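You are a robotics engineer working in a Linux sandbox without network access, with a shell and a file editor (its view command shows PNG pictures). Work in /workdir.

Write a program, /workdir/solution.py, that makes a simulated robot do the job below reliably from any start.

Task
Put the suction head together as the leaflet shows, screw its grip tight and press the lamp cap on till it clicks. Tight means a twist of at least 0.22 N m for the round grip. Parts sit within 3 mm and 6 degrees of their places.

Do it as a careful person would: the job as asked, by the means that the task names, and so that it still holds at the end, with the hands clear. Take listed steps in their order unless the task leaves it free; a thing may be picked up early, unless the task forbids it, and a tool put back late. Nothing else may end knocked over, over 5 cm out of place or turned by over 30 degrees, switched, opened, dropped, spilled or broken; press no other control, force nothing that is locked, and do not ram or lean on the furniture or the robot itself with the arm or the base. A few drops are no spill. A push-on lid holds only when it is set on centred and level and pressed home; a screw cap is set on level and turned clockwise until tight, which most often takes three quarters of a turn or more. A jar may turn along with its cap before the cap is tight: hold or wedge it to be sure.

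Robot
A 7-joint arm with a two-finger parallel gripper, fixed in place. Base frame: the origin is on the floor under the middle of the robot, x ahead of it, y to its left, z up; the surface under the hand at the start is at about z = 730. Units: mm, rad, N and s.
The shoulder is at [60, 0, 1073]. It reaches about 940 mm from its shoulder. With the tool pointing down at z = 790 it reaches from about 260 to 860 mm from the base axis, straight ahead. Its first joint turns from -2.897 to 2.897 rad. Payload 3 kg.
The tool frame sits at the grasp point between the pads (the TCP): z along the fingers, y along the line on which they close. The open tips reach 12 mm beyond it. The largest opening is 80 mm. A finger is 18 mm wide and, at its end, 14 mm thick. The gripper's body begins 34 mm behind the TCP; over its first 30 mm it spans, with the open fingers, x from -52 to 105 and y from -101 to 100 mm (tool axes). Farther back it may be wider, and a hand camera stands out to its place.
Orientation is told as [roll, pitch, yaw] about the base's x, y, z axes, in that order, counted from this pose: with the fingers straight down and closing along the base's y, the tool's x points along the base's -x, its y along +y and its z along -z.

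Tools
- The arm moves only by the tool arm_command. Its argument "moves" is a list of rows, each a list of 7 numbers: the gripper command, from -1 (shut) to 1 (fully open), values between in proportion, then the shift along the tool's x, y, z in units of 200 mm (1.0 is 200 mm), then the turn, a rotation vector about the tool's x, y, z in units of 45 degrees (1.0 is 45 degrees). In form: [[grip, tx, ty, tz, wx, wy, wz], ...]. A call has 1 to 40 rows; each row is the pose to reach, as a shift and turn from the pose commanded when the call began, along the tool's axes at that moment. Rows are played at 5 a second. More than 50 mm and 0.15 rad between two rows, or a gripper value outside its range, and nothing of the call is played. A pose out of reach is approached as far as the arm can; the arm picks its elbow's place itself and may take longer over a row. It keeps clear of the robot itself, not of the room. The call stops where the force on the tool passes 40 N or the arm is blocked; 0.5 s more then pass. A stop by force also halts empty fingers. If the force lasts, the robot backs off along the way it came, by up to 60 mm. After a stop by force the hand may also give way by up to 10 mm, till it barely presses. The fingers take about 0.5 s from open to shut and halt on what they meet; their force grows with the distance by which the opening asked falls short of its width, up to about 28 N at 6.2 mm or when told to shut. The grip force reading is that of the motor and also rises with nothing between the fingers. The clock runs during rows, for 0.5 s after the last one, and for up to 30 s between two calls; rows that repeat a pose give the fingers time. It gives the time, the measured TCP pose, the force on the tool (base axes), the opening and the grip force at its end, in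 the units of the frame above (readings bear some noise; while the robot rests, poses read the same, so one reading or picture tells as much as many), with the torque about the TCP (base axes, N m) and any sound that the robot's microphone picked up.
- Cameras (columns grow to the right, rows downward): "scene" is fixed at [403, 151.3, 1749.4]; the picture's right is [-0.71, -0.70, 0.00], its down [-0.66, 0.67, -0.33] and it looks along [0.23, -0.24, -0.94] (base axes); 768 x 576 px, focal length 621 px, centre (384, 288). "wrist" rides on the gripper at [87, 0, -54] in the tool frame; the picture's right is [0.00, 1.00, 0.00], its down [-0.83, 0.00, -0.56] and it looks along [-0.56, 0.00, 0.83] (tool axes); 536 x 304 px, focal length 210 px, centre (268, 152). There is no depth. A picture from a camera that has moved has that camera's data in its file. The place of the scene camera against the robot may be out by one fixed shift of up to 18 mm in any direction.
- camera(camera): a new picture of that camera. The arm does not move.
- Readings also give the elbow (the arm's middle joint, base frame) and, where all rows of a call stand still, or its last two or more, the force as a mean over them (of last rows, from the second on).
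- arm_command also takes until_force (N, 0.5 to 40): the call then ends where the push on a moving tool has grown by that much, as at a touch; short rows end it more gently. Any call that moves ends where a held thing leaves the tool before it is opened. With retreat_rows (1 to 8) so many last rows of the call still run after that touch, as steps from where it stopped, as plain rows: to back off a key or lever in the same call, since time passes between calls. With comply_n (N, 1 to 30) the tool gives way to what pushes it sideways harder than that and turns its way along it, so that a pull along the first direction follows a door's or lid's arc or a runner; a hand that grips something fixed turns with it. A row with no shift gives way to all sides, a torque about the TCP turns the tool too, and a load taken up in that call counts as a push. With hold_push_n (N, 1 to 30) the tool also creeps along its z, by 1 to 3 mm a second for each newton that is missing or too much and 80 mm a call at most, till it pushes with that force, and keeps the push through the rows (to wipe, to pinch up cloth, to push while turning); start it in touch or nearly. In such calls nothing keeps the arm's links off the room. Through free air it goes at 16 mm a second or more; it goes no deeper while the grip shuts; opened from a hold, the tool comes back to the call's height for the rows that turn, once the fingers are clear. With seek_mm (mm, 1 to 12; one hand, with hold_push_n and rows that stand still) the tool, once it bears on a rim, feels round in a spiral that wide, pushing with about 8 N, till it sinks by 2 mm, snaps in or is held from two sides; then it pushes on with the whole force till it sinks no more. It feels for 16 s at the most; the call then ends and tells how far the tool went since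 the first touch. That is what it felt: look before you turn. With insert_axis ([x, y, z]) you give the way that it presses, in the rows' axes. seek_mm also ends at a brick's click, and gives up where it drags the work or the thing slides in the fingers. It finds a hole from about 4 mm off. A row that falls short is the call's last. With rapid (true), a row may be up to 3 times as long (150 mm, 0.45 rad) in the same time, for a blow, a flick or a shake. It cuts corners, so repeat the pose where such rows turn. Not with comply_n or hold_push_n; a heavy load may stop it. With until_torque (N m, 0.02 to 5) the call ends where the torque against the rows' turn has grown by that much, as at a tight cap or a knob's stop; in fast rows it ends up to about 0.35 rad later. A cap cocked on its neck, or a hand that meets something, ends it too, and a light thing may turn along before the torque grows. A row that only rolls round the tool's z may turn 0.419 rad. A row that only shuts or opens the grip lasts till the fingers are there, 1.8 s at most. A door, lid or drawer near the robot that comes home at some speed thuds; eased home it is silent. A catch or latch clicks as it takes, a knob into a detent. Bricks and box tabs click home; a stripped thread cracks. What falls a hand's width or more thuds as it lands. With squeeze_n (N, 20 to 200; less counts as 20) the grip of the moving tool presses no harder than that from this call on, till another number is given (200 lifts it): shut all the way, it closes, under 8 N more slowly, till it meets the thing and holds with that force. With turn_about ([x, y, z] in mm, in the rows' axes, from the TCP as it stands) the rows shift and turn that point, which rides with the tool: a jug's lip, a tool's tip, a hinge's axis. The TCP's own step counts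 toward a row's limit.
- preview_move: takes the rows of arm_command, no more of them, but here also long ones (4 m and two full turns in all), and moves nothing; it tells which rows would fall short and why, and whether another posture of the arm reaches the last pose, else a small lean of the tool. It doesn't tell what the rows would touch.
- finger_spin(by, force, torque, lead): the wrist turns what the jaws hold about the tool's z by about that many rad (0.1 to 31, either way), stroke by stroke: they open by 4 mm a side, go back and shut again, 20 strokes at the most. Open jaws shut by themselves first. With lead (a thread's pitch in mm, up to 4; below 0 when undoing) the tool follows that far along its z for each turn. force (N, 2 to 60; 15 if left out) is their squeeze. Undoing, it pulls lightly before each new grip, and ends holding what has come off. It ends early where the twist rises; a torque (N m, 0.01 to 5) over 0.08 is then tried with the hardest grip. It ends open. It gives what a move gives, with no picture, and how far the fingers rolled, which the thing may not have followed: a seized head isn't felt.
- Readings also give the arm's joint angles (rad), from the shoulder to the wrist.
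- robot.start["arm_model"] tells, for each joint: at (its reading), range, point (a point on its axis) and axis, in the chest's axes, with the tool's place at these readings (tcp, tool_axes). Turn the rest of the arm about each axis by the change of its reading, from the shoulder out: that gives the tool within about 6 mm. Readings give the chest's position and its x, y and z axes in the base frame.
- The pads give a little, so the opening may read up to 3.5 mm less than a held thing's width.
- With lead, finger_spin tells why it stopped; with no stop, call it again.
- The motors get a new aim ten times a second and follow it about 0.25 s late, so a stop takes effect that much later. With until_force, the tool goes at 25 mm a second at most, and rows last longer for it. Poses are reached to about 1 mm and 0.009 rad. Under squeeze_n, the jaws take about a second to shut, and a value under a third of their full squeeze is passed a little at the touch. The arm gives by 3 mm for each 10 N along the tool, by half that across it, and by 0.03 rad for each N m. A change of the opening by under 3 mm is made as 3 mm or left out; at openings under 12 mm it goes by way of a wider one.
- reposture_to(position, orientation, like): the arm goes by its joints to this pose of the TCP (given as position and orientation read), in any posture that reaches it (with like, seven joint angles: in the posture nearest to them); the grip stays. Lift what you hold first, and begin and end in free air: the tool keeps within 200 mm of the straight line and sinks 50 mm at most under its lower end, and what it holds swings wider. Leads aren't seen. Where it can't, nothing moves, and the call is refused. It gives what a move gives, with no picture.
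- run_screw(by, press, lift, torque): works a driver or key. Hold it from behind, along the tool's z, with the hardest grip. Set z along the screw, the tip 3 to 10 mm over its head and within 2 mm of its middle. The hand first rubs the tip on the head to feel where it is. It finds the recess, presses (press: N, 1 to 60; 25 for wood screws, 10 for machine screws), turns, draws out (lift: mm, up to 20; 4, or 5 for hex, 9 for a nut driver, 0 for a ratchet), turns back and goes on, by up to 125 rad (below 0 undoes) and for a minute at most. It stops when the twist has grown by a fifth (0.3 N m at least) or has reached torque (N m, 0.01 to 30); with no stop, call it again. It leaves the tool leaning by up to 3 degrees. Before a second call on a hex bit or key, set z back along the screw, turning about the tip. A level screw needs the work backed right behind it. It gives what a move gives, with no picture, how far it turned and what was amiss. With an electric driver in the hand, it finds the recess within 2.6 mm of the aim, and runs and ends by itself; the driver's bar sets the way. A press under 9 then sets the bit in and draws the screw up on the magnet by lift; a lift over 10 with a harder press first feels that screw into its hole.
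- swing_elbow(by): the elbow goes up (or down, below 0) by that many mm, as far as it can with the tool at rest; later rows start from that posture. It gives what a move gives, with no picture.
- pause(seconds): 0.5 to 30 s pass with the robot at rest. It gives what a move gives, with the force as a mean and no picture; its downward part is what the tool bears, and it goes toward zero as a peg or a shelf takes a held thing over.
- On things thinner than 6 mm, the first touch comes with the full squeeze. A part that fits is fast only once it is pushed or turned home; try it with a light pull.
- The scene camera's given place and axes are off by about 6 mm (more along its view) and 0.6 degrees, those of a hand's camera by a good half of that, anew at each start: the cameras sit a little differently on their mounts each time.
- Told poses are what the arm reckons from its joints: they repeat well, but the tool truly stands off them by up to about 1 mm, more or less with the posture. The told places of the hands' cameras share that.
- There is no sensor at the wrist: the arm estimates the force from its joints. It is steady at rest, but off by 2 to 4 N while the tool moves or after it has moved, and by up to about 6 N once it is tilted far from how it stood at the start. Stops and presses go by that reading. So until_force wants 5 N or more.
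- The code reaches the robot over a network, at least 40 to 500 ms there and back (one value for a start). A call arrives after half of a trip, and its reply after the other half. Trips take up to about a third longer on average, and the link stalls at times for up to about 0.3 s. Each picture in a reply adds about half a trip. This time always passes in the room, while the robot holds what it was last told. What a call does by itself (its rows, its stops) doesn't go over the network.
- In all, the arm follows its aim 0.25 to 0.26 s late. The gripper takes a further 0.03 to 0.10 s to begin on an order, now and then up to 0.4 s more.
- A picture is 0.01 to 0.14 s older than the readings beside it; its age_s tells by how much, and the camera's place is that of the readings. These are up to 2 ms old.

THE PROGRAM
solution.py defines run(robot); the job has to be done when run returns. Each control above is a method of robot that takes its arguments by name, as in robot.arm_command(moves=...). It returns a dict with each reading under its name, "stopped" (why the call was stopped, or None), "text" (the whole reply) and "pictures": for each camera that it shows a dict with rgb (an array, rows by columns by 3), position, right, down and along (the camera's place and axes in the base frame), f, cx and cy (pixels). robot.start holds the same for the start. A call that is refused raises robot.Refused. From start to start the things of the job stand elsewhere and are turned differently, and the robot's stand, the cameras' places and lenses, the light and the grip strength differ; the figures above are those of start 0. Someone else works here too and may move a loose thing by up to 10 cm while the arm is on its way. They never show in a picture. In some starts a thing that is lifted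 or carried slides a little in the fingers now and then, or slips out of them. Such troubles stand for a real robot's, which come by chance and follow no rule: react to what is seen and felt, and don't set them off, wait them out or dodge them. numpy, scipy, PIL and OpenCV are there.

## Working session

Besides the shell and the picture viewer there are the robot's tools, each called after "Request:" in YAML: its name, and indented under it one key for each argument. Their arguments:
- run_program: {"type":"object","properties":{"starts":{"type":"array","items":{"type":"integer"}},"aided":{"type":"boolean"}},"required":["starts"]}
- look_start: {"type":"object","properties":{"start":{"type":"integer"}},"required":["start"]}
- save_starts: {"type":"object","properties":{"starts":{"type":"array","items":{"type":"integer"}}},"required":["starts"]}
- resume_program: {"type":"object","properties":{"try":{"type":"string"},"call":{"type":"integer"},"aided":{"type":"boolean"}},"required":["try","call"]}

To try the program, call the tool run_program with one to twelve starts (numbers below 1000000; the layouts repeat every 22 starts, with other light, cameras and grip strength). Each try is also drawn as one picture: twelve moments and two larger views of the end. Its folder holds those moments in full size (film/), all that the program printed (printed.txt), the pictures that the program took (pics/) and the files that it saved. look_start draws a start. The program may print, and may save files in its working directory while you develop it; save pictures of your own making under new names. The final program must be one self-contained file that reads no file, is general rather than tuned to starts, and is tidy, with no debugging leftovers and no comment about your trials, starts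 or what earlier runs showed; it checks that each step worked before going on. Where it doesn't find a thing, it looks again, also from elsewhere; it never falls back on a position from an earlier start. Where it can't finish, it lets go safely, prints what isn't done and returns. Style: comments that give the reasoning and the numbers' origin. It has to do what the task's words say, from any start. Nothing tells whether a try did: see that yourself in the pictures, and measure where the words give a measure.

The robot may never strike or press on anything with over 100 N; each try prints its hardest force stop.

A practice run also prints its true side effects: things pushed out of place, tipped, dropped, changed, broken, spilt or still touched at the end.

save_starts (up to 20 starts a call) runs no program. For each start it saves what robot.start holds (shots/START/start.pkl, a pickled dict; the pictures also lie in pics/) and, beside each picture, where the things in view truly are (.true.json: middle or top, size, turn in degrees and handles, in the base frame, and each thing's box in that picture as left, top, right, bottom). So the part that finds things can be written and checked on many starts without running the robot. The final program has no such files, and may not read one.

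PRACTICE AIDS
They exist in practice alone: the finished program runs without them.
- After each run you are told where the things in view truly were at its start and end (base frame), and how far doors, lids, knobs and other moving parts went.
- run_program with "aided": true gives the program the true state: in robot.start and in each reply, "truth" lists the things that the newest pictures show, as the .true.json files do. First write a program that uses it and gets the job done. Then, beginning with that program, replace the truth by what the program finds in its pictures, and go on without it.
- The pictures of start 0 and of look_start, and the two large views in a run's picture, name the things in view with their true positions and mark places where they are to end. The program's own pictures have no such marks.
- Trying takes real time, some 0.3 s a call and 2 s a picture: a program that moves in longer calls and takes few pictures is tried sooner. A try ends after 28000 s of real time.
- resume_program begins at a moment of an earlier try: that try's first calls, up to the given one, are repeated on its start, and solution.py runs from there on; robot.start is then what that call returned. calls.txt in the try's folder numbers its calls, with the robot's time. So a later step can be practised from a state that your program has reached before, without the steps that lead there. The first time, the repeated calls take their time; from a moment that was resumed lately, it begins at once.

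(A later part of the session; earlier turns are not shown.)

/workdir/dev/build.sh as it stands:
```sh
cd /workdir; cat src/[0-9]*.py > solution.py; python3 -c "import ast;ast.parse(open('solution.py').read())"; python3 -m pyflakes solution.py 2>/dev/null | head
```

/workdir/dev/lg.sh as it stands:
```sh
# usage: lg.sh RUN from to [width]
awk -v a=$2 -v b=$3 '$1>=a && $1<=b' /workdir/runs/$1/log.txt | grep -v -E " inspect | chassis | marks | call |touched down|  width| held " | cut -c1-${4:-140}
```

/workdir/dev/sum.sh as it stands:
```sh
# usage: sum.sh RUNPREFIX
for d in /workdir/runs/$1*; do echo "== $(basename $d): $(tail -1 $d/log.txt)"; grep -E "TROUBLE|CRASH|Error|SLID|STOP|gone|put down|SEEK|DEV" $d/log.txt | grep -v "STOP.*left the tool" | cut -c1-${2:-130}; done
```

```bash
cd /workdir; sh dev/lg.sh 024_start56 1400 2150 150 | head -80
```

```text
1464 STEP cell 92.00 
1522   find  cell@[251.9,365.2,739.4]/90 977.27 0.53
1545   find  cell@[250.0,364.0,739.9]/90 1386.47 0.76
1545  grasp cell@[250.0,364.0,739.9]/90 pitch 105 at [-8.7,-0.0,51.3] w 18 36 yaw 80 tilt 15 gap 15 strain 0.62
1564   before grip [0.29,1.11,-0.27] 0.66
1575  put down cell@[603.4,261.0,747.5]/90 yaw 90.00 tilt 14.89
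1619   unwind [1.09,0.79,-0.64,1.92,0.33,0.72,-1.27]
1625    reposture [0.42,0.25,0.0,1.92,-0.0,0.97,-0.78]
1639   find  cell@[602.4,259.1,747.9]/90 1748.02 0.80
1639  grasp cell@[602.4,259.1,747.9]/90 pitch 45 at [-7.4,0.0,57.0] w 18 36 yaw -91 tilt 45 gap 8.82 strain 0.79
1663   before grip [0.36,-0.99,0.16] 0.82
1677  put down cell@[603.4,261.0,771.3]/0 yaw 210.00 tilt 44.80
1686    heard thud
1686 STEP cell 92.00 shaken
1690   unwind [-0.0,0.52,0.41,1.76,0.07,1.17,-0.88]
1694    reposture [0.44,0.25,-0.0,1.93,0.0,0.96,-0.79]
1708 STEP cell 92.00 
1742   find  cell@[603.1,314.6,748.2]/90 1800.33 0.55
1758   find  cell@[603.2,313.7,747.9]/90 1668.92 0.74
1758  grasp cell@[603.2,313.7,747.9]/90 pitch 52 at [-8.3,0.0,60.0] w 18 36 yaw 63 tilt 37 gap 12.58 strain 0.81
1782   before grip [-0.06,1.04,-0.05] 0.63
1792  put down cell@[557.7,-358.6,771.9]/5 yaw 30.00 tilt 47.70
1818   find  cell@[555.6,-359.7,771.6]/0 1635.74 0.61
1818  grasp cell@[555.6,-359.7,771.6]/0 pitch 0 at [0.0,0.0,55.7] w 18 36 yaw -11 tilt 0 gap 15 strain 0.47
1828   before grip [0.72,0.1,-0.02] 0.69
1838  seating yaw 92.24 short 0 gap 7.87
1855   lowered left 0.86 off [-0.08,0.05] [-0.3,1.0,1.7] 
1860   seated [1.09,0.68,0.38] 1.12 0.72
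1860 STEP bar 50.00 
1875   find  bar@[530.6,-207.6,745.8]/0 5100.50 0.87
1875   unwind [0.21,0.32,-0.62,2.39,0.37,0.52,-1.08]
1880    reposture [-0.44,0.25,-0.01,1.92,0.0,0.96,-0.8]
1880  grasp bar@[530.6,-207.6,745.8]/0 pitch 0 at [0.0,0.0,13.5] w 27 45 yaw -31 tilt 0 gap 5.59 strain 0.86
1887   before grip [0.29,-0.48,-0.25] 0.78
1900  seating yaw 89.43 short 0 gap 8.42
1918   lowered left -0.37 off [0.49,0.53] [-0.1,0.7,0.0] 
1922   seated [0.16,-0.56,0.41] 0.31 0.88
1922 STEP panel -118.00 
1937   find  panel@[752.4,211.0,781.5]/0 4435.81 0.73
1937  grasp panel@[752.4,211.0,781.5]/0 pitch 0 at [0.0,0.0,74.1] w 58 76 yaw 89 tilt 0 gap 15 strain 0.51
1942   before grip [-0.14,0.22,-0.33] 0.80
1957  seating yaw 89.52 short 0 gap 7.25
1971   lowered left -0.52 off [-0.35,0.52] [1.1,2.5,-0.4] 
1975   seated [-0.12,1.29,-1.22] 0.18 0.76
1975 STEP panel 118.00 
1989   find  panel@[752.2,270.9,781.5]/0 4740.27 0.76
1989  grasp panel@[752.2,270.9,781.5]/0 pitch 0 at [0.0,0.0,74.1] w 58 76 yaw 89 tilt 0 gap 15 strain 0.59
1994   before grip [-0.06,0.52,-0.34] 0.83
2004 STEP panel 118.00 shaken
2022 STEP panel 118.00 
2056   find  panel@[938.7,274.5,759.7]/90 927.59 0.80
2068   find  panel@[936.5,276.5,759.9]/90 3039.69 0.85
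2068  grasp panel@[936.5,276.5,759.9]/90 pitch 52 at [-0.0,-3.2,84.9] w 8 26 yaw 183 tilt 37 gap 15 strain 0.98
2078   before grip [-1.97,-1.29,-0.03] 0.84
2089  seating yaw 179.43 short 0 gap 3.08
2103   lowered left 11.76 off [-0.18,-0.05] [-1.1,-1.1,-0.4] 
2120   lowered left 9.50 off [1.32,-0.79] [0.7,1.7,3.5] SEEK
2135   lowered left 10.14 off [0.2,-0.48] [-1.6,2.3,0.6] 
2144   lowered left 4.71 off [0.66,-2.8] [1.5,0.2,1.6] SEEK
```

```bash
cd /workdir; awk '$1>=1994' runs/024_start56/log.txt | grep -v -E " inspect | call " | cut -c1-170 | head -90
```

```text
1994   before grip [-0.06,0.52,-0.34] 0.83
2000   width 57.30 58 41.20 [0.4,1.2,0.9]
2001   held [-0.43,0.08,-0.03]r[-0.0,0.0,-0.0] 0.74 slid [1.03,-0.0,0.42]r[0.0,1.8,0.0] 0.77 0.02 
2004    STOP stopped in row 4: the held thing left the tool; the commanded pose is now the measured one [752.0,272.0,909.8] [-1.2,0.7,-1.6]
2004 TROUBLE panel stopped in row 4: the held thing left the tool; the commanded pose is 
2004 STEP panel 118.00 shaken
2022   chassis [0.07,-0.26,0.44]r[0.0,-0.0,-0.0] 0.77
2022   chassis [0.3,-0.07,0.35]r[0.0,-0.0,-0.1] 0.79
2022 STEP panel 118.00 
2056   find  panel@[938.7,274.5,759.7]/90 927.59 0.80
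2068   find  panel@[936.5,276.5,759.9]/90 3039.69 0.85
2068  grasp panel@[936.5,276.5,759.9]/90 pitch 52 at [-0.0,-3.2,84.9] w 8 26 yaw 183 tilt 37 gap 15 strain 0.98
2078   before grip [-1.97,-1.29,-0.03] 0.84
2084   width 7.30 8 41.40 [-0.1,1.6,-0.1]
2085   held [-0.28,0.15,0.03]r[-0.0,-0.0,0.0] 0.51 slid [-0.67,-0.0,1.41]r[0.0,1.0,-0.0] 0.49 -0.05 
2089    marks 0.02 [0.04,0.0] 85
2089   held [0.0,-0.01,-0.0]r[-0.0,0.0,-0.0] 0.31 slid [-48.95,-0.0,38.12]r[0.0,-37.5,0.0] 0.51 0.07 SLID
2089  seating yaw 179.43 short 0 gap 3.08
2096    marks 0.68 [0.45,1.0] 80
2096   chassis [0.72,0.46,-0.19]r[0.0,-0.0,-0.2] 0.61
2099    marks 0.97 [0.93,1.0] 62
2099   chassis [1.14,0.61,-0.24]r[0.0,-0.0,-0.2] 0.61
2103   lowered left 11.76 off [-0.18,-0.05] [-1.1,-1.1,-0.4] 
2120   lowered left 9.50 off [1.32,-0.79] [0.7,1.7,3.5] SEEK
2125    marks 0.79 [0.79,0.79] 67
2125   chassis [1.3,0.76,-0.43]r[0.0,-0.0,-0.1] 0.60
2131    marks 0.93 [0.85,1.0] 96
2131   chassis [1.26,0.7,-0.4]r[0.0,-0.0,-0.2] 0.61
2135   lowered left 10.14 off [0.2,-0.48] [-1.6,2.3,0.6] 
2144   lowered left 4.71 off [0.66,-2.8] [1.5,0.2,1.6] SEEK
2149    marks 0.92 [0.88,0.98] 109
2149   chassis [1.27,0.62,-0.39]r[0.0,-0.0,-0.1] 0.61
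2152    marks 0.90 [0.83,1.0] 114
2152   chassis [1.26,0.57,-0.25]r[0.0,-0.0,-0.2] 0.60
2157   lowered left 9.44 off [0.53,0.18] [-1.8,1.0,3.4] 
2165   lowered left 3.84 off [-0.12,-2.43] [-1.4,0.8,-0.2] SEEK
2166 TROUBLE panel the panel does not go in
2166 STEP panel 118.00 shaken
2169   unwind [-0.76,0.5,0.67,1.76,-0.36,1.26,-3.09]
2177    reposture [-0.2,0.25,0.0,1.89,-0.0,1.0,-0.79]
2177  put down panel@[603.4,261.0,781.2]/0 yaw 90.00 tilt 14.88
2187   touched down 9.40
2204   chassis [0.15,0.29,-0.13]r[-0.0,0.0,0.0] 0.79
2204   chassis [0.44,0.08,-0.12]r[-0.0,0.0,0.0] 0.80
2204 STEP panel 118.00 
2216   find  panel@[602.3,251.3,781.4]/0 5266.80 0.76
2216  grasp panel@[602.3,251.3,781.4]/0 pitch 0 at [0.0,0.0,74.1] w 58 76 yaw 0 tilt 0 gap 15 strain 0.46
2225   before grip [0.9,0.3,-0.16] 0.86
2232   width 57.30 58 41.20 [-1.9,1.0,0.2]
2233   held [-0.57,0.14,-0.03]r[-0.0,0.0,-0.0] 0.66 slid [-0.97,-0.0,0.71]r[-0.0,1.0,-0.0] 0.69 -0.00 
2237    marks 0.91 [1.0,0.79,1.0,0.74] 187
2237  seating yaw 89.47 short 0 gap 15
2244    marks 0.99 [1.0,0.98,1.0,1.0] 155
2244   chassis [-0.61,0.91,0.02]r[-0.0,0.0,0.0] 0.78
2248    marks 1.00 [1.0,1.0,1.0,1.0] 179
2248   chassis [-0.42,0.99,-0.22]r[0.0,-0.0,-0.0] 0.77
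2252   lowered left 0.29 off [0.17,0.12] [0.9,0.7,-0.2] 
2256   chassis [-0.37,0.88,-0.35]r[0.0,-0.0,-0.0] 0.77
2256   seated [-0.32,0.14,0.44] 0.63 0.82
2256 STEP cover 0 
2271   find  cover@[765.9,-19.4,776.9]/0 19533.29 0.81
2271  grasp cover@[765.9,-19.4,776.9]/0 pitch 0 at [0.0,0.0,62.5] w 58 76 yaw 89 tilt 0 gap 13.98 strain 0.45
2278   before grip [-0.29,0.43,0.14] 0.89
2285   width 58.00 58 41.10 [-1.9,0.0,0.5]
2286   held [0.1,0.14,0.01]r[-0.0,0.1,0.0] 0.77 slid [0.17,-0.0,0.15]r[-0.0,0.2,0.0] 0.60 -0.00 
2290    marks 0.99 [0.97,1.0,1.0,1.0] 141
2290  seating yaw 89.47 short 0 gap 10.68
2294    marks 0.99 [0.96,1.0,0.95,1.0] 140
2294   chassis [-0.37,0.88,-0.35]r[0.0,-0.0,-0.0] 0.00
2297    marks 0.99 [0.98,1.0,1.0,1.0] 138
2297   chassis [-0.37,0.88,-0.35]r[0.0,-0.0,-0.0] 0.00
2302    marks 1.00 [1.0,1.0,1.0,1.0] 135
2302   dipped 60.49 0.09
2306   lowered left 0.49 off [-0.21,0.13] [-0.8,0.3,-3.3] 
2311   chassis [-0.36,0.79,-0.4]r[0.0,-0.0,-0.0] 0.74
2311   seated [-0.16,0.02,0.68] 0.06 0.91
2311 STEP grip -12.80 
2326   find  grip@[802.0,-173.2,764.8]/0 2725.47 0.75
2326  grasp grip@[802.0,-173.2,764.8]/0 pitch 0 at [0.0,0.0,44.5] w 36 54 yaw 11 tilt 0 gap 15 strain 0.70
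2331   before grip [-0.05,0.08,0.06] 0.75
2340   width 35.50 36 41.50 [-2.8,-0.2,1.2]
2341   held [0.11,0.1,-0.01]r[0.0,0.0,-0.0] 0.77 slid [0.3,-0.0,-0.16]r[0.0,-0.0,0.0] 0.75 0.01 
2345    marks 0.97 [0.94,0.98,0.94,0.98] 210
2345  seating yaw 29.44 short 0 gap 15
2350    marks 0.96 [0.89,1.0,0.89,1.0] 205
2350   chassis [-0.49,0.06,-0.26]r[-0.0,0.0,0.0] 0.81
2354    marks 0.98 [0.96,1.0,0.96,1.0] 197
2354   chassis [-0.35,0.3,-0.15]r[-0.0,0.0,0.1] 0.80
2359   lowered left 5.11 off [-0.14,-0.12] [0.5,0.5,-0.3] 
2363   chassis [-0.44,0.08,-0.02]r[-0.0,0.0,0.1] 0.83
```

```bash
cd /workdir; sh dev/build.sh; cp -r src /tmp/src_025; tail -3 solution.py | cut -c1-100
```

```text
    pickle.dump(_D['snaps'], open('snaps.pkl', 'wb'))
    pickle.dump(_D['views'], open('views.pkl', 'wb'))
    dbg('END real', time.time() - _D['t0'], 'todo', len(_D['job'].todo()))
```

Request:
run_program:
  starts: [66,69,70,71,72,73,74,75,76,77,87,84]

```text
start 66: the program ran to its end; ended at 1514 s after 903 calls; force stops 0; side effects: none; picture: runs/025_start66/film.png
truly, at the start (base frame, mm): dust cup middle [535.0, 56.0, 759.0], turned 57.0 degrees; filter cartridge middle [681.0, 282.0, 765.0], turned 26.0 degrees; motor mount middle [584.0, 136.0, 752.0], turned 156.0 degrees; fan motor middle [812.0, 268.0, 766.0], turned 143.0 degrees; impeller middle [609.0, 329.0, 744.0], turned 69.0 degrees; battery cell middle [560.0, -88.0, 770.0], turned -90.0 degrees; battery cell middle [547.0, -213.0, 770.0], turned 20.0 degrees; battery cell middle [551.0, -363.0, 770.0], turned 33.0 degrees; battery cell middle [584.0, -321.0, 770.0], turned 39.0 degrees; battery cell middle [635.0, -443.0, 770.0], turned -173.0 degrees; contact bar middle [519.0, -265.0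, 744.0], turned 176.0 degrees; end panel middle [752.0, 220.0, 780.0], turned -90.0 degrees; end panel middle [752.0, 160.0, 780.0], turned -90.0 degrees; head cover middle [765.0, -70.0, 775.0], turned -90.0 degrees; round grip middle [716.0, -300.0, 764.0], turned -123.0 degrees; lamp cap middle [507.0, -117.0, 744.0], turned 15.0 degrees
truly, at the end (base frame, mm): end panel middle [634.0, -166.0, 790.0], turned -91.0 degrees; end panel middle [640.0, 70.0, 790.0], turned -92.0 degrees; head cover middle [637.0, -48.0, 799.0], turned -92.0 degrees; round grip middle [637.0, -35.0, 856.0], turned -121.0 degrees; lamp cap middle [635.0, -123.0, 837.0], turned 57.0 degrees; suction head chassis middle [637.0, -48.0, 793.0], turned -92.0 degrees; suction head kit board middle [660.0, -50.0, 742.0], turned -90.0 degrees; suction head leaflet middle [943.0, -120.0, 863.0], turned -90.0 degrees

start 69: the program ran to its end; ended at 1547 s after 1020 calls; force stops 0; side effects: none; picture: runs/025_start69/film.png
truly, at the start (base frame, mm): dust cup middle [521.0, 239.0, 759.0], turned 149.0 degrees; filter cartridge middle [769.0, 388.0, 765.0], turned -13.0 degrees; motor mount middle [610.0, 446.0, 752.0], turned 176.0 degrees; fan motor middle [683.0, 394.0, 766.0], turned 151.0 degrees; impeller middle [581.0, 358.0, 744.0], turned 12.0 degrees; battery cell middle [467.0, -77.0, 739.0], turned -85.0 degrees; battery cell middle [543.0, -142.0, 770.0], turned 105.0 degrees; battery cell middle [531.0, -247.0, 770.0], turned 100.0 degrees; battery cell middle [586.0, -262.0, 770.0], turned -180.0 degrees; battery cell middle [616.0, -393.0, 763.0], turned -156.0 degrees; contact bar middle [545.0, -185.0, 744.0], turned 175.0 degrees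; end panel middle [752.0, 320.0, 780.0], turned -90.0 degrees; end panel middle [752.0, 260.0, 780.0], turned -90.0 degrees; head cover middle [768.0, 102.0, 775.0], turned -99.0 degrees; round grip middle [765.0, -198.0, 764.0], turned 43.0 degrees; lamp cap middle [626.0, -125.0, 744.0], turned -2.0 degrees
truly, at the end (base frame, mm): end panel middle [640.0, -68.0, 790.0], turned 90.0 degrees; end panel middle [640.0, 168.0, 790.0], turned -90.0 degrees; head cover middle [640.0, 51.0, 799.0], turned -90.0 degrees; round grip middle [639.0, 63.0, 856.0], turned 33.0 degrees; lamp cap middle [640.0, -24.0, 837.0], turned -79.0 degrees; suction head chassis middle [639.0, 50.0, 793.0], turned -90.0 degrees; suction head kit board middle [660.0, 50.0, 742.0], turned -90.0 degrees; suction head leaflet middle [948.0, -20.0, 863.0], turned -91.0 degrees

start 70: the program ran to its end; ended at 1089 s after 707 calls; force stops 0; side effects: none; picture: runs/025_start70/film.png
truly, at the start (base frame, mm): dust cup middle [421.0, 395.0, 759.0], turned 68.0 degrees; filter cartridge middle [345.0, 666.0, 765.0], turned -31.0 degrees; motor mount middle [290.0, 643.0, 752.0], turned -45.0 degrees; fan motor middle [371.0, 718.0, 766.0], turned 79.0 degrees; impeller middle [318.0, 544.0, 744.0], turned 20.0 degrees; battery cell middle [503.0, 261.0, 763.0], turned -53.0 degrees; battery cell middle [725.0, 190.0, 770.0], turned -22.0 degrees; battery cell middle [714.0, 249.0, 770.0], turned -45.0 degrees; battery cell middle [704.0, 107.0, 770.0], turned -71.0 degrees; battery cell middle [814.0, 134.0, 770.0], turned -93.0 degrees; contact bar middle [593.0, 206.0, 744.0], turned -16.0 degrees; end panel middle [447.0, 687.0, 780.0], turned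 -45.0 degrees; end panel middle [489.0, 645.0, 780.0], turned -45.0 degrees; head cover middle [634.0, 528.0, 775.0], turned -30.0 degrees; round grip middle [781.0, 415.0, 764.0], turned 120.0 degrees; lamp cap middle [653.0, 247.0, 744.0], turned -2.0 degrees
truly, at the end (base frame, mm): end panel middle [642.0, 334.0, 790.0], turned -45.0 degrees; end panel middle [476.0, 501.0, 790.0], turned -45.0 degrees; head cover middle [558.0, 418.0, 799.0], turned -45.0 degrees; round grip middle [550.0, 426.0, 856.0], turned 115.0 degrees; lamp cap middle [611.0, 365.0, 837.0], turned -14.0 degrees; suction head chassis middle [559.0, 417.0, 793.0], turned -45.0 degrees; suction head kit board middle [573.0, 431.0, 742.0], turned -45.0 degrees; suction head leaflet middle [838.0, 570.0, 863.0], turned -45.0 degrees

start 71: the program ran to its end; ended at 1432 s after 817 calls; force stops 0; side effects: none; picture: runs/025_start71/film.png
truly, at the start (base frame, mm): dust cup middle [335.0, 448.0, 759.0], turned 145.0 degrees; filter cartridge middle [358.0, 680.0, 765.0], turned 8.0 degrees; motor mount middle [223.0, 594.0, 752.0], turned -44.0 degrees; fan motor middle [297.0, 802.0, 766.0], turned 97.0 degrees; impeller middle [176.0, 726.0, 744.0], turned 82.0 degrees; battery cell middle [727.0, 235.0, 770.0], turned -61.0 degrees; battery cell middle [412.0, 376.0, 770.0], turned -165.0 degrees; battery cell middle [537.0, 330.0, 770.0], turned -134.0 degrees; battery cell middle [623.0, 316.0, 770.0], turned 135.0 degrees; battery cell middle [813.0, 157.0, 763.0], turned -49.0 degrees; contact bar middle [589.0, 257.0, 744.0], turned -33.0 degrees; end panel middle [376.0, 758.0, 780.0], turned -45.0 degrees; end panel middle [419.0,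 716.0, 780.0], turned -45.0 degrees; head cover middle [590.0, 562.0, 775.0], turned -45.0 degrees; round grip middle [744.0, 437.0, 764.0], turned 118.0 degrees; lamp cap middle [661.0, 281.0, 744.0], turned 79.0 degrees
truly, at the end (base frame, mm): end panel middle [572.0, 404.0, 790.0], turned -45.0 degrees; end panel middle [405.0, 571.0, 790.0], turned -45.0 degrees; head cover middle [487.0, 488.0, 799.0], turned -45.0 degrees; round grip middle [479.0, 497.0, 856.0], turned 104.0 degrees; lamp cap middle [540.0, 435.0, 837.0], turned 109.0 degrees; suction head chassis middle [488.0, 488.0, 793.0], turned -45.0 degrees; suction head kit board middle [502.0, 502.0, 742.0], turned -45.0 degrees; suction head leaflet middle [752.0, 643.0, 863.0], turned -45.0 degrees

start 72: the program ran to its end; ended at 1160 s after 770 calls; force stops 0; side effects: none; picture: runs/025_start72/film.png
truly, at the start (base frame, mm): dust cup middle [506.0, 20.0, 759.0], turned -171.0 degrees; filter cartridge middle [739.0, 306.0, 765.0], turned -85.0 degrees; motor mount middle [488.0, 156.0, 749.0], turned 43.0 degrees; fan motor middle [647.0, 162.0, 766.0], turned -125.0 degrees; impeller middle [516.0, 253.0, 744.0], turned -166.0 degrees; battery cell middle [589.0, -329.0, 770.0], turned -117.0 degrees; battery cell middle [516.0, -405.0, 770.0], turned -36.0 degrees; battery cell middle [528.0, -58.0, 770.0], turned 72.0 degrees; battery cell middle [458.0, -300.0, 739.0], turned 89.0 degrees; battery cell middle [660.0, -432.0, 770.0], turned -90.0 degrees; contact bar middle [518.0, -243.0, 744.0], turned -54.0 degrees; end panel middle [752.0, 220.0, 780.0], turned -90.0 degrees; end panel middle [752.0, 160.0, 780.0], turned -90.0 degrees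; head cover middle [765.0, -70.0, 775.0], turned -90.0 degrees; round grip middle [744.0, -248.0, 764.0], turned -45.0 degrees; lamp cap middle [597.0, -234.0, 744.0], turned 92.0 degrees
truly, at the end (base frame, mm): end panel middle [640.0, -167.0, 790.0], turned -90.0 degrees; end panel middle [639.0, 68.0, 790.0], turned -90.0 degrees; head cover middle [640.0, -49.0, 799.0], turned -90.0 degrees; round grip middle [640.0, -37.0, 856.0], turned -51.0 degrees; lamp cap middle [640.0, -124.0, 837.0], turned 81.0 degrees; suction head chassis middle [640.0, -50.0, 793.0], turned -90.0 degrees; suction head kit board middle [660.0, -50.0, 742.0], turned -90.0 degrees; suction head leaflet middle [939.0, -134.0, 863.0], turned -91.0 degrees

start 73: the program ran to its end; ended at 1478 s after 1002 calls; force stops 0; side effects: none; picture: runs/025_start73/film.png
truly, at the start (base frame, mm): dust cup middle [513.0, 166.0, 759.0], turned 130.0 degrees; filter cartridge middle [839.0, 272.0, 757.0], turned -22.0 degrees; motor mount middle [548.0, 378.0, 752.0], turned -58.0 degrees; fan motor middle [747.0, 356.0, 766.0], turned -34.0 degrees; impeller middle [519.0, 292.0, 744.0], turned -142.0 degrees; battery cell middle [553.0, -85.0, 770.0], turned -45.0 degrees; battery cell middle [536.0, -351.0, 770.0], turned -127.0 degrees; battery cell middle [622.0, -191.0, 770.0], turned -22.0 degrees; battery cell middle [660.0, -334.0, 770.0], turned -90.0 degrees; battery cell middle [550.0, -499.0, 763.0], turned -31.0 degrees; contact bar middle [513.0, -239.0, 744.0], turned 53.0 degrees; end panel middle [752.0, 270.0, 780.0], turned -90.0 degrees; end panel middle [752.0, 210.0, 780.0], turned -90.0 degrees; head cover middle [762.0, 13.0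, 775.0], turned 93.0 degrees; round grip middle [765.0, -224.0, 764.0], turned 164.0 degrees; lamp cap middle [556.0, -134.0, 744.0], turned 127.0 degrees
truly, at the end (base frame, mm): end panel middle [640.0, -118.0, 790.0], turned -90.0 degrees; end panel middle [640.0, 118.0, 790.0], turned -90.0 degrees; head cover middle [640.0, 0.0, 799.0], turned -90.0 degrees; round grip middle [640.0, 13.0, 856.0], turned 151.0 degrees; lamp cap middle [640.0, -75.0, 837.0], turned 143.0 degrees; suction head chassis middle [640.0, 0.0, 793.0], turned -90.0 degrees; suction head kit board middle [660.0, 0.0, 742.0], turned -90.0 degrees; suction head leaflet middle [942.0, -107.0, 863.0], turned -89.0 degrees

start 74: the program ran to its end; ended at 1084 s after 707 calls; force stops 0; side effects: none; picture: runs/025_start74/film.png
truly, at the start (base frame, mm): dust cup middle [587.0, 223.0, 759.0], turned 39.0 degrees; filter cartridge middle [731.0, 354.0, 765.0], turned -95.0 degrees; motor mount middle [563.0, 365.0, 752.0], turned 114.0 degrees; fan motor middle [783.0, 336.0, 766.0], turned 40.0 degrees; impeller middle [493.0, 242.0, 742.0], turned 1.0 degrees; battery cell middle [551.0, -354.0, 770.0], turned 149.0 degrees; battery cell middle [512.0, -211.0, 770.0], turned 125.0 degrees; battery cell middle [557.0, -276.0, 770.0], turned 175.0 degrees; battery cell middle [597.0, -271.0, 770.0], turned 46.0 degrees; battery cell middle [588.0, -479.0, 763.0], turned 107.0 degrees; contact bar middle [507.0, 4.0, 744.0], turned 73.0 degrees; end panel middle [752.0, 270.0, 780.0], turned -90.0 degrees; end panel middle [752.0, 210.0, 780.0], turned -90.0 degrees; head cover middle [765.0, -20.0, 775.0], turned -90.0 degrees; round grip middle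 [794.0, -229.0, 764.0], turned -88.0 degrees; lamp cap middle [520.0, -293.0, 744.0], turned 90.0 degrees
truly, at the end (base frame, mm): end panel middle [640.0, -118.0, 790.0], turned -90.0 degrees; end panel middle [640.0, 118.0, 790.0], turned -90.0 degrees; head cover middle [640.0, 0.0, 799.0], turned -90.0 degrees; round grip middle [640.0, 13.0, 856.0], turned -84.0 degrees; lamp cap middle [640.0, -75.0, 837.0], turned 133.0 degrees; suction head chassis middle [640.0, 0.0, 793.0], turned -90.0 degrees; suction head kit board middle [660.0, 0.0, 742.0], turned -90.0 degrees; suction head leaflet middle [947.0, -58.0, 863.0], turned -90.0 degrees

start 75: the program ran to its end; ended at 1057 s after 694 calls; force stops 1, the hardest at 40 N; side effects: none; picture: runs/025_start75/film.png
truly, at the start (base frame, mm): dust cup middle [609.0, 301.0, 759.0], turned 61.0 degrees; filter cartridge middle [840.0, 176.0, 757.0], turned 27.0 degrees; motor mount middle [525.0, 158.0, 752.0], turned 25.0 degrees; fan motor middle [814.0, 268.0, 766.0], turned 129.0 degrees; impeller middle [515.0, 311.0, 744.0], turned -80.0 degrees; battery cell middle [636.0, -323.0, 770.0], turned 178.0 degrees; battery cell middle [509.0, -123.0, 770.0], turned -128.0 degrees; battery cell middle [518.0, -329.0, 770.0], turned 128.0 degrees; battery cell middle [556.0, -332.0, 770.0], turned -120.0 degrees; battery cell middle [542.0, -547.0, 763.0], turned 50.0 degrees; contact bar middle [565.0, -411.0, 744.0], turned -51.0 degrees; end panel middle [752.0, 220.0, 780.0], turned -90.0 degrees; end panel middle [752.0, 160.0, 780.0], turned -90.0 degrees; head cover middle [765.0, -70.0, 775.0], turned -90.0 degrees; round grip middle [778.0, -288.0, 764.0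], turned 105.0 degrees; lamp cap middle [525.0, -276.0, 744.0], turned -139.0 degrees
truly, at the end (base frame, mm): end panel middle [640.0, -168.0, 790.0], turned -90.0 degrees; end panel middle [639.0, 68.0, 790.0], turned -90.0 degrees; head cover middle [640.0, -50.0, 799.0], turned -90.0 degrees; round grip middle [640.0, -37.0, 856.0], turned 117.0 degrees; lamp cap middle [640.0, -125.0, 837.0], turned -108.0 degrees; suction head chassis middle [640.0, -50.0, 793.0], turned -90.0 degrees; suction head kit board middle [660.0, -50.0, 742.0], turned -90.0 degrees; suction head leaflet middle [935.0, -172.0, 863.0], turned -89.0 degrees

start 76: the program ran to its end; ended at 1286 s after 748 calls; force stops 0; side effects: none; picture: runs/025_start76/film.png
truly, at the start (base frame, mm): dust cup middle [596.0, 346.0, 759.0], turned 22.0 degrees; filter cartridge middle [620.0, 241.0, 765.0], turned 75.0 degrees; motor mount middle [548.0, 283.0, 752.0], turned 17.0 degrees; fan motor middle [768.0, 295.0, 766.0], turned -135.0 degrees; impeller middle [497.0, 106.0, 744.0], turned -119.0 degrees; battery cell middle [547.0, -414.0, 770.0], turned 124.0 degrees; battery cell middle [533.0, -189.0, 770.0], turned 60.0 degrees; battery cell middle [543.0, -68.0, 770.0], turned 132.0 degrees; battery cell middle [501.0, -320.0, 770.0], turned 152.0 degrees; battery cell middle [633.0, -479.0, 763.0], turned 41.0 degrees; contact bar middle [595.0, -290.0, 744.0], turned -90.0 degrees; end panel middle [752.0, 220.0, 780.0], turned -90.0 degrees; end panel middle [752.0, 160.0, 780.0], turned -90.0 degrees; head cover middle [765.0, -70.0, 775.0], turned -90.0 degrees; round grip middle [754.0, -246.0, 764.0], turned 139.0 degrees; lamp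 cap middle [555.0, -255.0, 744.0], turned 95.0 degrees
truly, at the end (base frame, mm): end panel middle [640.0, -168.0, 790.0], turned -90.0 degrees; end panel middle [639.0, 68.0, 790.0], turned -90.0 degrees; head cover middle [639.0, -50.0, 799.0], turned -90.0 degrees; round grip middle [640.0, -37.0, 856.0], turned 146.0 degrees; lamp cap middle [639.0, -125.0, 837.0], turned 114.0 degrees; suction head chassis middle [640.0, -50.0, 793.0], turned -90.0 degrees; suction head kit board middle [660.0, -50.0, 742.0], turned -90.0 degrees; suction head leaflet middle [946.0, -64.0, 863.0], turned -90.0 degrees

start 77: the program ran to its end; ended at 1158 s after 815 calls; force stops 0; side effects: none; picture: runs/025_start77/film.png
truly, at the start (base frame, mm): dust cup middle [537.0, 238.0, 759.0], turned 133.0 degrees; filter cartridge middle [769.0, 397.0, 765.0], turned -133.0 degrees; motor mount middle [513.0, 359.0, 752.0], turned -127.0 degrees; fan motor middle [870.0, 330.0, 745.0], turned 96.0 degrees; impeller middle [590.0, 356.0, 744.0], turned 32.0 degrees; battery cell middle [600.0, -211.0, 770.0], turned 160.0 degrees; battery cell middle [531.0, -15.0, 770.0], turned -85.0 degrees; battery cell middle [569.0, -246.0, 770.0], turned -73.0 degrees; battery cell middle [501.0, -252.0, 770.0], turned -163.0 degrees; battery cell middle [669.0, -433.0, 763.0], turned -117.0 degrees; contact bar middle [543.0, -151.0, 744.0], turned -156.0 degrees; end panel middle [752.0, 320.0, 780.0], turned -90.0 degrees; end panel middle [752.0, 260.0, 780.0], turned -90.0 degrees; head cover middle [765.0, 30.0, 775.0], turned -90.0 degrees; round grip middle [710.0, -141.0, 764.0], turned -152.0 degrees; lamp cap middle [618.0, -247.0,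 744.0], turned -68.0 degrees
truly, at the end (base frame, mm): end panel middle [639.0, 168.0, 790.0], turned -90.0 degrees; end panel middle [640.0, -68.0, 790.0], turned -90.0 degrees; head cover middle [640.0, 51.0, 799.0], turned -90.0 degrees; round grip middle [639.0, 63.0, 856.0], turned -140.0 degrees; lamp cap middle [640.0, -24.0, 837.0], turned -37.0 degrees; suction head chassis middle [639.0, 50.0, 793.0], turned -90.0 degrees; suction head kit board middle [660.0, 50.0, 742.0], turned -90.0 degrees; suction head leaflet middle [937.0, -34.0, 863.0], turned -90.0 degrees

start 87: the program ran to its end; ended at 1280 s after 811 calls; force stops 0; side effects: none; picture: runs/025_start87/film.png
truly, at the start (base frame, mm): dust cup middle [614.0, 288.0, 759.0], turned -134.0 degrees; filter cartridge middle [755.0, 314.0, 765.0], turned -132.0 degrees; motor mount middle [583.0, 354.0, 752.0], turned -93.0 degrees; fan motor middle [698.0, 355.0, 766.0], turned -72.0 degrees; impeller middle [520.0, 330.0, 744.0], turned -129.0 degrees; battery cell middle [528.0, -347.0, 770.0], turned -149.0 degrees; battery cell middle [553.0, -65.0, 770.0], turned -42.0 degrees; battery cell middle [459.0, 0.0, 739.0], turned -88.0 degrees; battery cell middle [588.0, -276.0, 770.0], turned 128.0 degrees; battery cell middle [666.0, -489.0, 763.0], turned 95.0 degrees; contact bar middle [526.0, -190.0, 744.0], turned 112.0 degrees; end panel middle [752.0, 270.0, 780.0], turned -90.0 degrees; end panel middle [752.0, 210.0, 780.0], turned -90.0 degrees; head cover middle [765.0, -20.0, 775.0], turned -90.0 degrees; round grip middle [745.0, -220.0, 764.0], turned -90.0 degrees; lamp cap middle [481.0, -270.0, 738.0], turned -94.0 degrees
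truly, at the end (base frame, mm): end panel middle [640.0, -117.0, 790.0], turned -90.0 degrees; end panel middle [640.0, 118.0, 790.0], turned -90.0 degrees; head cover middle [641.0, 1.0, 799.0], turned -90.0 degrees; round grip middle [640.0, 13.0, 856.0], turned -87.0 degrees; lamp cap middle [641.0, -74.0, 837.0], turned -74.0 degrees; suction head chassis middle [640.0, 0.0, 793.0], turned -90.0 degrees; suction head kit board middle [660.0, 0.0, 742.0], turned -90.0 degrees; suction head leaflet middle [940.0, -70.0, 863.0], turned -91.0 degrees

start 84: the program ran to its end; ended at 1504 s after 909 calls; force stops 0; side effects: none; picture: runs/025_start84/film.png
truly, at the start (base frame, mm): dust cup middle [589.0, 176.0, 759.0], turned -116.0 degrees; filter cartridge middle [741.0, 436.0, 765.0], turned -149.0 degrees; motor mount middle [589.0, 481.0, 752.0], turned -50.0 degrees; fan motor middle [849.0, 410.0, 766.0], turned 157.0 degrees; impeller middle [575.0, 245.0, 744.0], turned 45.0 degrees; battery cell middle [640.0, -229.0, 770.0], turned -17.0 degrees; battery cell middle [606.0, -187.0, 770.0], turned -144.0 degrees; battery cell middle [510.0, -101.0, 739.0], turned -90.0 degrees; battery cell middle [581.0, -242.0, 770.0], turned 133.0 degrees; battery cell middle [675.0, -276.0, 770.0], turned 67.0 degrees; contact bar middle [645.0, -140.0, 744.0], turned -90.0 degrees; end panel middle [802.0, 370.0, 780.0], turned -90.0 degrees; end panel middle [802.0, 310.0, 780.0], turned -90.0 degrees; head cover middle [819.0, 136.0, 775.0], turned 82.0 degrees; round grip middle [849.0, -48.0, 764.0], turned -138.0 degrees; lamp cap middle [560.0, -35.0, 744.0], turned 56.0 degrees
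truly, at the end (base frame, mm): end panel middle [690.0, -18.0, 790.0], turned 90.0 degrees; end panel middle [690.0, 218.0, 790.0], turned 90.0 degrees; head cover middle [690.0, 101.0, 799.0], turned -90.0 degrees; round grip middle [690.0, 113.0, 856.0], turned -142.0 degrees; lamp cap middle [690.0, 26.0, 837.0], turned 84.0 degrees; suction head chassis middle [690.0, 100.0, 793.0], turned -90.0 degrees; suction head kit board middle [710.0, 100.0, 742.0], turned -90.0 degrees; suction head leaflet middle [993.0, 30.0, 863.0], turned -90.0 degrees
```

```bash
cd /workdir; sh dev/sum.sh 025 150 | grep -v " held " | cut -c1-150; for d in runs/025*; do echo $(basename $d) $(grep -E "twist" $d/log.txt | tail -1 | awk '{print $NF}') $(grep -c "heard snap" $d/log.txt) $(grep " mount \[" $d/log.txt | awk '{print $(NF-1)}' | head -1); done
```

```text
== 025_start66: 1514 END real 2069.17 todo 0
489  put down motor@[599.2,190.4,752.3]/90 yaw 60.00 tilt 1.87
558  put down motor@[599.2,190.4,767.2]/10 yaw 60.00 tilt 35.12
== 025_start69: 1547 END real 2202.38 todo 0
676  put down cell@[600.1,309.8,746.6]/90 yaw 90.00 tilt 0.02
769  put down cell@[600.1,309.8,770.4]/0 yaw 90.00 tilt 44.51
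1068  put down cover@[600.1,309.8,775.3]/0 yaw 60.00 tilt 0.04
1121  put down panel@[579.5,-230.2,741.5]/90 yaw 90.00 tilt 0.03
1182  put down panel@[559.6,-150.1,780.3]/0 yaw 60.00 tilt 44.89
1526   lowered left 0.28 off [-0.25,-0.57] [1.0,-0.1,-0.4] SEEK
== 025_start70: 1088 END real 1582.24 todo 0
== 025_start71: 1432 END real 1871.69 todo 0
== 025_start72: 1160 END real 1722.86 todo 0
576  put down cell@[601.7,209.6,746.8]/90 yaw 90.00 tilt 7.39
668  put down cell@[601.7,209.6,770.6]/0 yaw 210.00 tilt 45.02
1140   lowered left -1.29 off [0.59,0.56] [1.5,0.6,1.2] SEEK
== 025_start73: 1478 END real 2098.94 todo 0
334   lowered left 34.69 off [-0.27,0.45] [0.0,0.3,8.4] SEEK
366   lowered left 34.42 off [-0.8,1.89] [-0.2,1.0,7.5] SEEK
397   lowered left 0.85 off [2.69,-3.31] [-0.9,-0.3,0.6] SEEK
881  put down panel@[601.2,259.7,781.1]/0 yaw 150.00 tilt 45.20
995  put down panel@[601.2,259.7,742.3]/90 yaw 60.00 tilt 0.15
1045  put down panel@[601.2,259.7,781.1]/0 yaw 150.00 tilt 45.02
1458   lowered left 0.03 off [-0.71,-0.26] [-1.3,-1.0,1.5] SEEK
== 025_start74: 1084 END real 1571.51 todo 0
== 025_start75: 1057 END real 1520.83 todo 0
819    STOP stops so far: 1,the hardest at 40 N | stopped in row 3: the force on the tool passed its limit at 40 N (the readings are from after the st
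== 025_start76: 1286 END real 1729.21 todo 0
276  put down motor@[579.2,169.6,764.4]/0 yaw 60.00 tilt 0.14
== 025_start77: 1158 END real 1807.70 todo 0
250  put down panel@[579.5,270.6,779.9]/0 yaw 60.00 tilt 0.23
290  put down motor@[679.2,390.9,752.0]/90 yaw 120.00 tilt 29.88
376  put down motor@[560.9,-309.4,767.8]/15 yaw 60.00 tilt 37.45
1138   lowered left -0.53 off [0.09,-0.23] [0.3,-0.6,-1.3] SEEK
== 025_start84: 1504 END real 2028.05 todo 0
282  put down panel@[590.1,-80.2,780.4]/0 yaw 150.00 tilt 7.50
356  put down panel@[790.1,-120.1,780.4]/0 yaw 90.00 tilt 29.67
415  put down motor@[649.9,359.9,765.4]/0 yaw 150.00 tilt 37.62
866  put down cell@[649.9,359.9,746.7]/90 yaw 60.00 tilt 7.66
947  put down cell@[649.9,359.9,771.2]/5 yaw 90.00 tilt 47.71
== 025_start87: 1280 END real 1854.02 todo 0
104   gone cup@[614.1,288.1,759.2]/0 0.01
619  put down cell@[599.9,260.0,747.4]/90 yaw 90.00 tilt 15.08
716  put down cell@[599.9,260.0,771.2]/0 yaw 90.00 tilt 44.92
1198  put down cap@[599.9,260.0,747.6]/25 yaw 60.00 tilt 49.83
1259   lowered left -0.51 off [1.2,-0.33] [-0.2,-0.3,0.1] SEEK
025_start66 -0.32 1 -89.87
025_start69 0.31 1 -90.06
025_start70 0.53 1 -44.96
025_start71 0.31 1 -45.02
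025_start72 0.38 1 -90.18
025_start73 0.49 1 -90.08
025_start74 0.50 1 -89.97
025_start75 0.29 1 -90.02
025_start76 0.39 1 -89.97
025_start77 0.61 1 -89.86
025_start84 0.48 1 -89.97
025_start87 0.46 1 -89.91
```

```bash
cd /workdir; grep -c "TROUBLE.*left the tool" runs/025*/log.txt | tr '\n' ' '; echo; grep -h TROUBLE runs/025*/log.txt | grep -v "left the tool"; echo == 66; awk '/STEP grip/{p=1} /STEP cap/{p=0} p' runs/025_start66/log.txt | grep -v -E "marks|held" | cut -c1-260; echo == 75;  awk '$1>=795 && $1<=850' runs/025_start75/log.txt | cut -c1-330
```

```text
runs/025_start66/log.txt:2 runs/025_start69/log.txt:2 runs/025_start70/log.txt:0 runs/025_start71/log.txt:2 runs/025_start72/log.txt:0 runs/025_start73/log.txt:2 runs/025_start74/log.txt:0 runs/025_start75/log.txt:0 runs/025_start76/log.txt:0 runs/025_start77/log.txt:0 runs/025_start84/log.txt:0 runs/025_start87/log.txt:0 
== 66
1222 STEP grip -12.80 
1222   call 794
1237   find  grip@[715.8,-299.5,762.7]/0 4640.08 0.78
1237  grasp grip@[715.8,-299.5,762.7]/0 pitch 0 at [0.0,0.0,44.5] w 36 54 yaw 2 tilt 0 gap 15 strain 0.51
1242   before grip [-0.02,-0.06,0.13] 0.78
1248   width 35.40 36 32.20 [-1.6,0.6,2.9]
1253  seating yaw 30.13 short 0 gap 15
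1258   chassis [0.7,-0.02,0.22]r[-0.0,0.0,-0.0] 0.82
1260   chassis [0.36,0.13,0.29]r[0.0,-0.0,0.1] 0.81
1268   lowered left 4.04 off [-0.51,-0.15] [-0.4,-0.1,2.5] 
1272   chassis [0.29,0.19,0.26]r[0.0,-0.0,0.1] 0.84
1272   seated [-0.21,0.37,4.15] 0.13 0.73
1341   spin mean force: [-2.42,1.27,1.14] | fingers rolled: 18.85 | strokes: 7 [-0.11,-0.45,0.1] sunk 3.72
1345   chassis [0.14,-0.44,0.15]r[-0.0,0.0,-0.0] 0.88
1345   seated [0.69,0.36,0.48] 0.03 0.80
1428   spin mean force: [-1.23,0.73,0.72] | fingers rolled: 11.572 | strokes: 10 | stopped: the twist at the wrist rose to the torque asked for [-0.07,-0.41,-0.01] sunk -2.16
1432    twist -0.32
1436   chassis [-1.63,-2.99,0.16]r[-0.0,0.0,-1.4] 0.91
1436   seated [-0.04,-0.44,-0.53] 0.19 0.74
== 75
796   width 58.00 58 28.20 [1.8,0.4,1.1]
797   held [-0.02,0.0,0.03]r[-0.0,-0.1,-0.0] 0.82 slid [-0.03,-0.0,0.06]r[-0.0,-0.1,0.0] 0.82 0.00 
801    marks 0.99 [1.0,0.99,1.0,0.93] 130
801  seating yaw 90.00 short 0 gap 10.18
805    marks 0.95 [1.0,0.92,1.0,1.0] 129
805   chassis [-0.45,0.07,-0.04]r[0.0,-0.0,0.0] 0.00
810    marks 0.95 [0.98,0.93,1.0,1.0] 123
810   chassis [-0.45,0.07,-0.04]r[0.0,-0.0,0.0] 0.00
816    marks 0.94 [0.92,0.96,0.95,1.0] 125
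816   dipped 60.48 0.33
819    STOP stops so far: 1,the hardest at 40 N | stopped in row 3: the force on the tool passed its limit at 40 N (the readings are from after the stop); the commanded pose is now the measured one [640.3,-49.6,824.5] [1.3,-0.6,-3.0]
819   lowered left 0.48 off [0.56,0.66] [1.3,-0.6,-3.0] 
823   chassis [1.36,0.13,-0.08]r[0.0,-0.0,0.0] 0.59
823   seated [0.29,1.6,-0.01] 0.18 0.92
823 STEP grip -12.80 
823   call 590
838   find  grip@[777.8,-288.1,763.1]/0 3991.03 0.72
838  grasp grip@[777.8,-288.1,763.1]/0 pitch 0 at [0.0,0.0,44.5] w 36 54 yaw 12 tilt 0 gap 15 strain 0.77
842   before grip [-0.0,0.13,-0.09] 0.75
848   width 35.60 36 28.10 [1.5,-0.5,-0.8]
849   held [0.01,0.02,-0.04]r[0.0,0.0,0.0] 0.72 slid [0.47,-0.0,-0.75]r[0.0,-0.3,-0.0] 0.79 0.01 
```

```bash
cd /workdir; awk '$1>=270 && $1<=410' runs/025_start73/log.txt | cut -c1-170; ls runs/025_start73/ | grep -E "filter" | tr '\n' ' '
```

```text
291   before grip [-0.3,-0.1,0.15] 0.70
298   width 33.80 35 25.40 [-0.1,-0.3,2.4]
299   held [0.15,-0.06,-0.0]r[0.0,0.0,0.0] 0.70 slid [0.52,-0.0,-0.23]r[0.0,0.1,-0.0] 0.70 -0.03 
303    marks 0.99 [1.0,0.97,1.0,0.97] 89
303  seating yaw 29.86 short 0 gap 3.62
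311    marks 0.04 [0.01,0.08,0.01,0.08] 103
311   held [0.21,0.05,0.01]r[-0.0,0.0,-0.0] 0.08 slid [-0.15,0.0,4.24]r[-0.0,1.0,0.0] 0.73 0.22 SLID
311   chassis [-0.2,-0.43,-0.24]r[-0.0,0.0,-0.1] 0.85
314    marks 1.00 [1.0,1.0,1.0,1.0] 103
314   chassis [-0.12,-0.09,0.07]r[0.0,-0.0,0.0] 0.85
317   lowered left 36.19 off [0.22,0.23] [-0.3,-1.2,2.5] 
334   lowered left 34.69 off [-0.27,0.45] [0.0,0.3,8.4] SEEK
339    marks 0.36 [0.47,0.17,0.47,0.17] 109
339   held [-0.18,0.02,-0.01]r[-0.0,-0.0,-0.0] 0.31 slid [2.92,-0.0,2.83]r[0.0,4.2,0.0] 0.69 0.21 SLID
339   chassis [0.03,0.12,-0.19]r[0.0,-0.0,0.1] 0.85
345    marks 1.00 [1.0,1.0,1.0,1.0] 93
345   chassis [-0.21,-0.54,-0.36]r[0.0,-0.0,0.0] 0.83
348   lowered left 36.42 off [-0.09,1.34] [-2.0,0.4,4.2] 
366   lowered left 34.42 off [-0.8,1.89] [-0.2,1.0,7.5] SEEK
370    marks 0.37 [0.39,0.34,0.39,0.34] 97
370   held [-0.07,0.01,-0.01]r[0.0,-0.0,0.0] 0.29 slid [11.25,-0.0,-2.97]r[-0.0,9.3,-0.0] 0.68 0.03 SLID
370   chassis [-0.11,-0.58,-0.21]r[0.0,-0.0,0.0] 0.84
376    marks 0.87 [0.71,0.97,0.71,0.97] 104
376   chassis [0.11,-0.47,-0.15]r[0.0,-0.0,0.1] 0.76
380   lowered left 39.34 off [-0.17,0.63] [0.0,-0.5,2.0] 
397   lowered left 0.85 off [2.69,-3.31] [-0.9,-0.3,0.6] SEEK
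401   chassis [0.01,-0.4,-0.21]r[-0.0,0.0,-0.0] 0.71
401   seated [0.4,-0.88,0.55] 0.66 0.79
401 STEP impeller -41.00 
401   call 237
o022_review_filter.jpg o023_review_filter.jpg o024_above_filter.jpg o025_held_filter.jpg o026_held_filter.jpg o027_hover_filter.jpg o028_hover_filter.jpg o029_held_filter.jpg o030_hover_filter.jpg o031_hover_filter.jpg o032_held_filter.jpg o033_hover_filter.jpg o034_hover_filter.jpg o035_seated_filter.jpg 
```

```bash
cd /workdir; python3 - <<'E'
import cv2,numpy as np,glob
fs=[glob.glob(f'runs/025_start73/o{n:03d}*')[0] for n in (25,27,28,30,31,33,34,35)]
ims=[cv2.imread(f)[60:460,340:740] for f in fs]
for im,f in zip(ims,fs): cv2.putText(im,f[-22:-4],(5,20),0,.6,(255,255,0),1)
cv2.imwrite('pics/v.png',np.vstack([np.hstack(ims[:4]),np.hstack(ims[4:])]))
E
grep -E "STEP|seated" runs/025_start73/log.txt | head -12
```

```text
58 STEP mount -41.00 
155   seated [0.32,-0.2,-0.55] 0.40 0.89
155 STEP cup -87.00 
199   seated [0.11,0.64,-0.12] 0.08 0.81
199 STEP motor -41.00 
254   seated [0.14,0.29,0.14] 0.46 0.75
254 STEP filter -87.00 
401   seated [0.4,-0.88,0.55] 0.66 0.79
401 STEP impeller -41.00 
447   seated [0.78,-0.46,0.46] 0.21 0.92
447 STEP cell 8.00 
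492   seated [-0.9,0.79,0.39] 1.48 0.74
```

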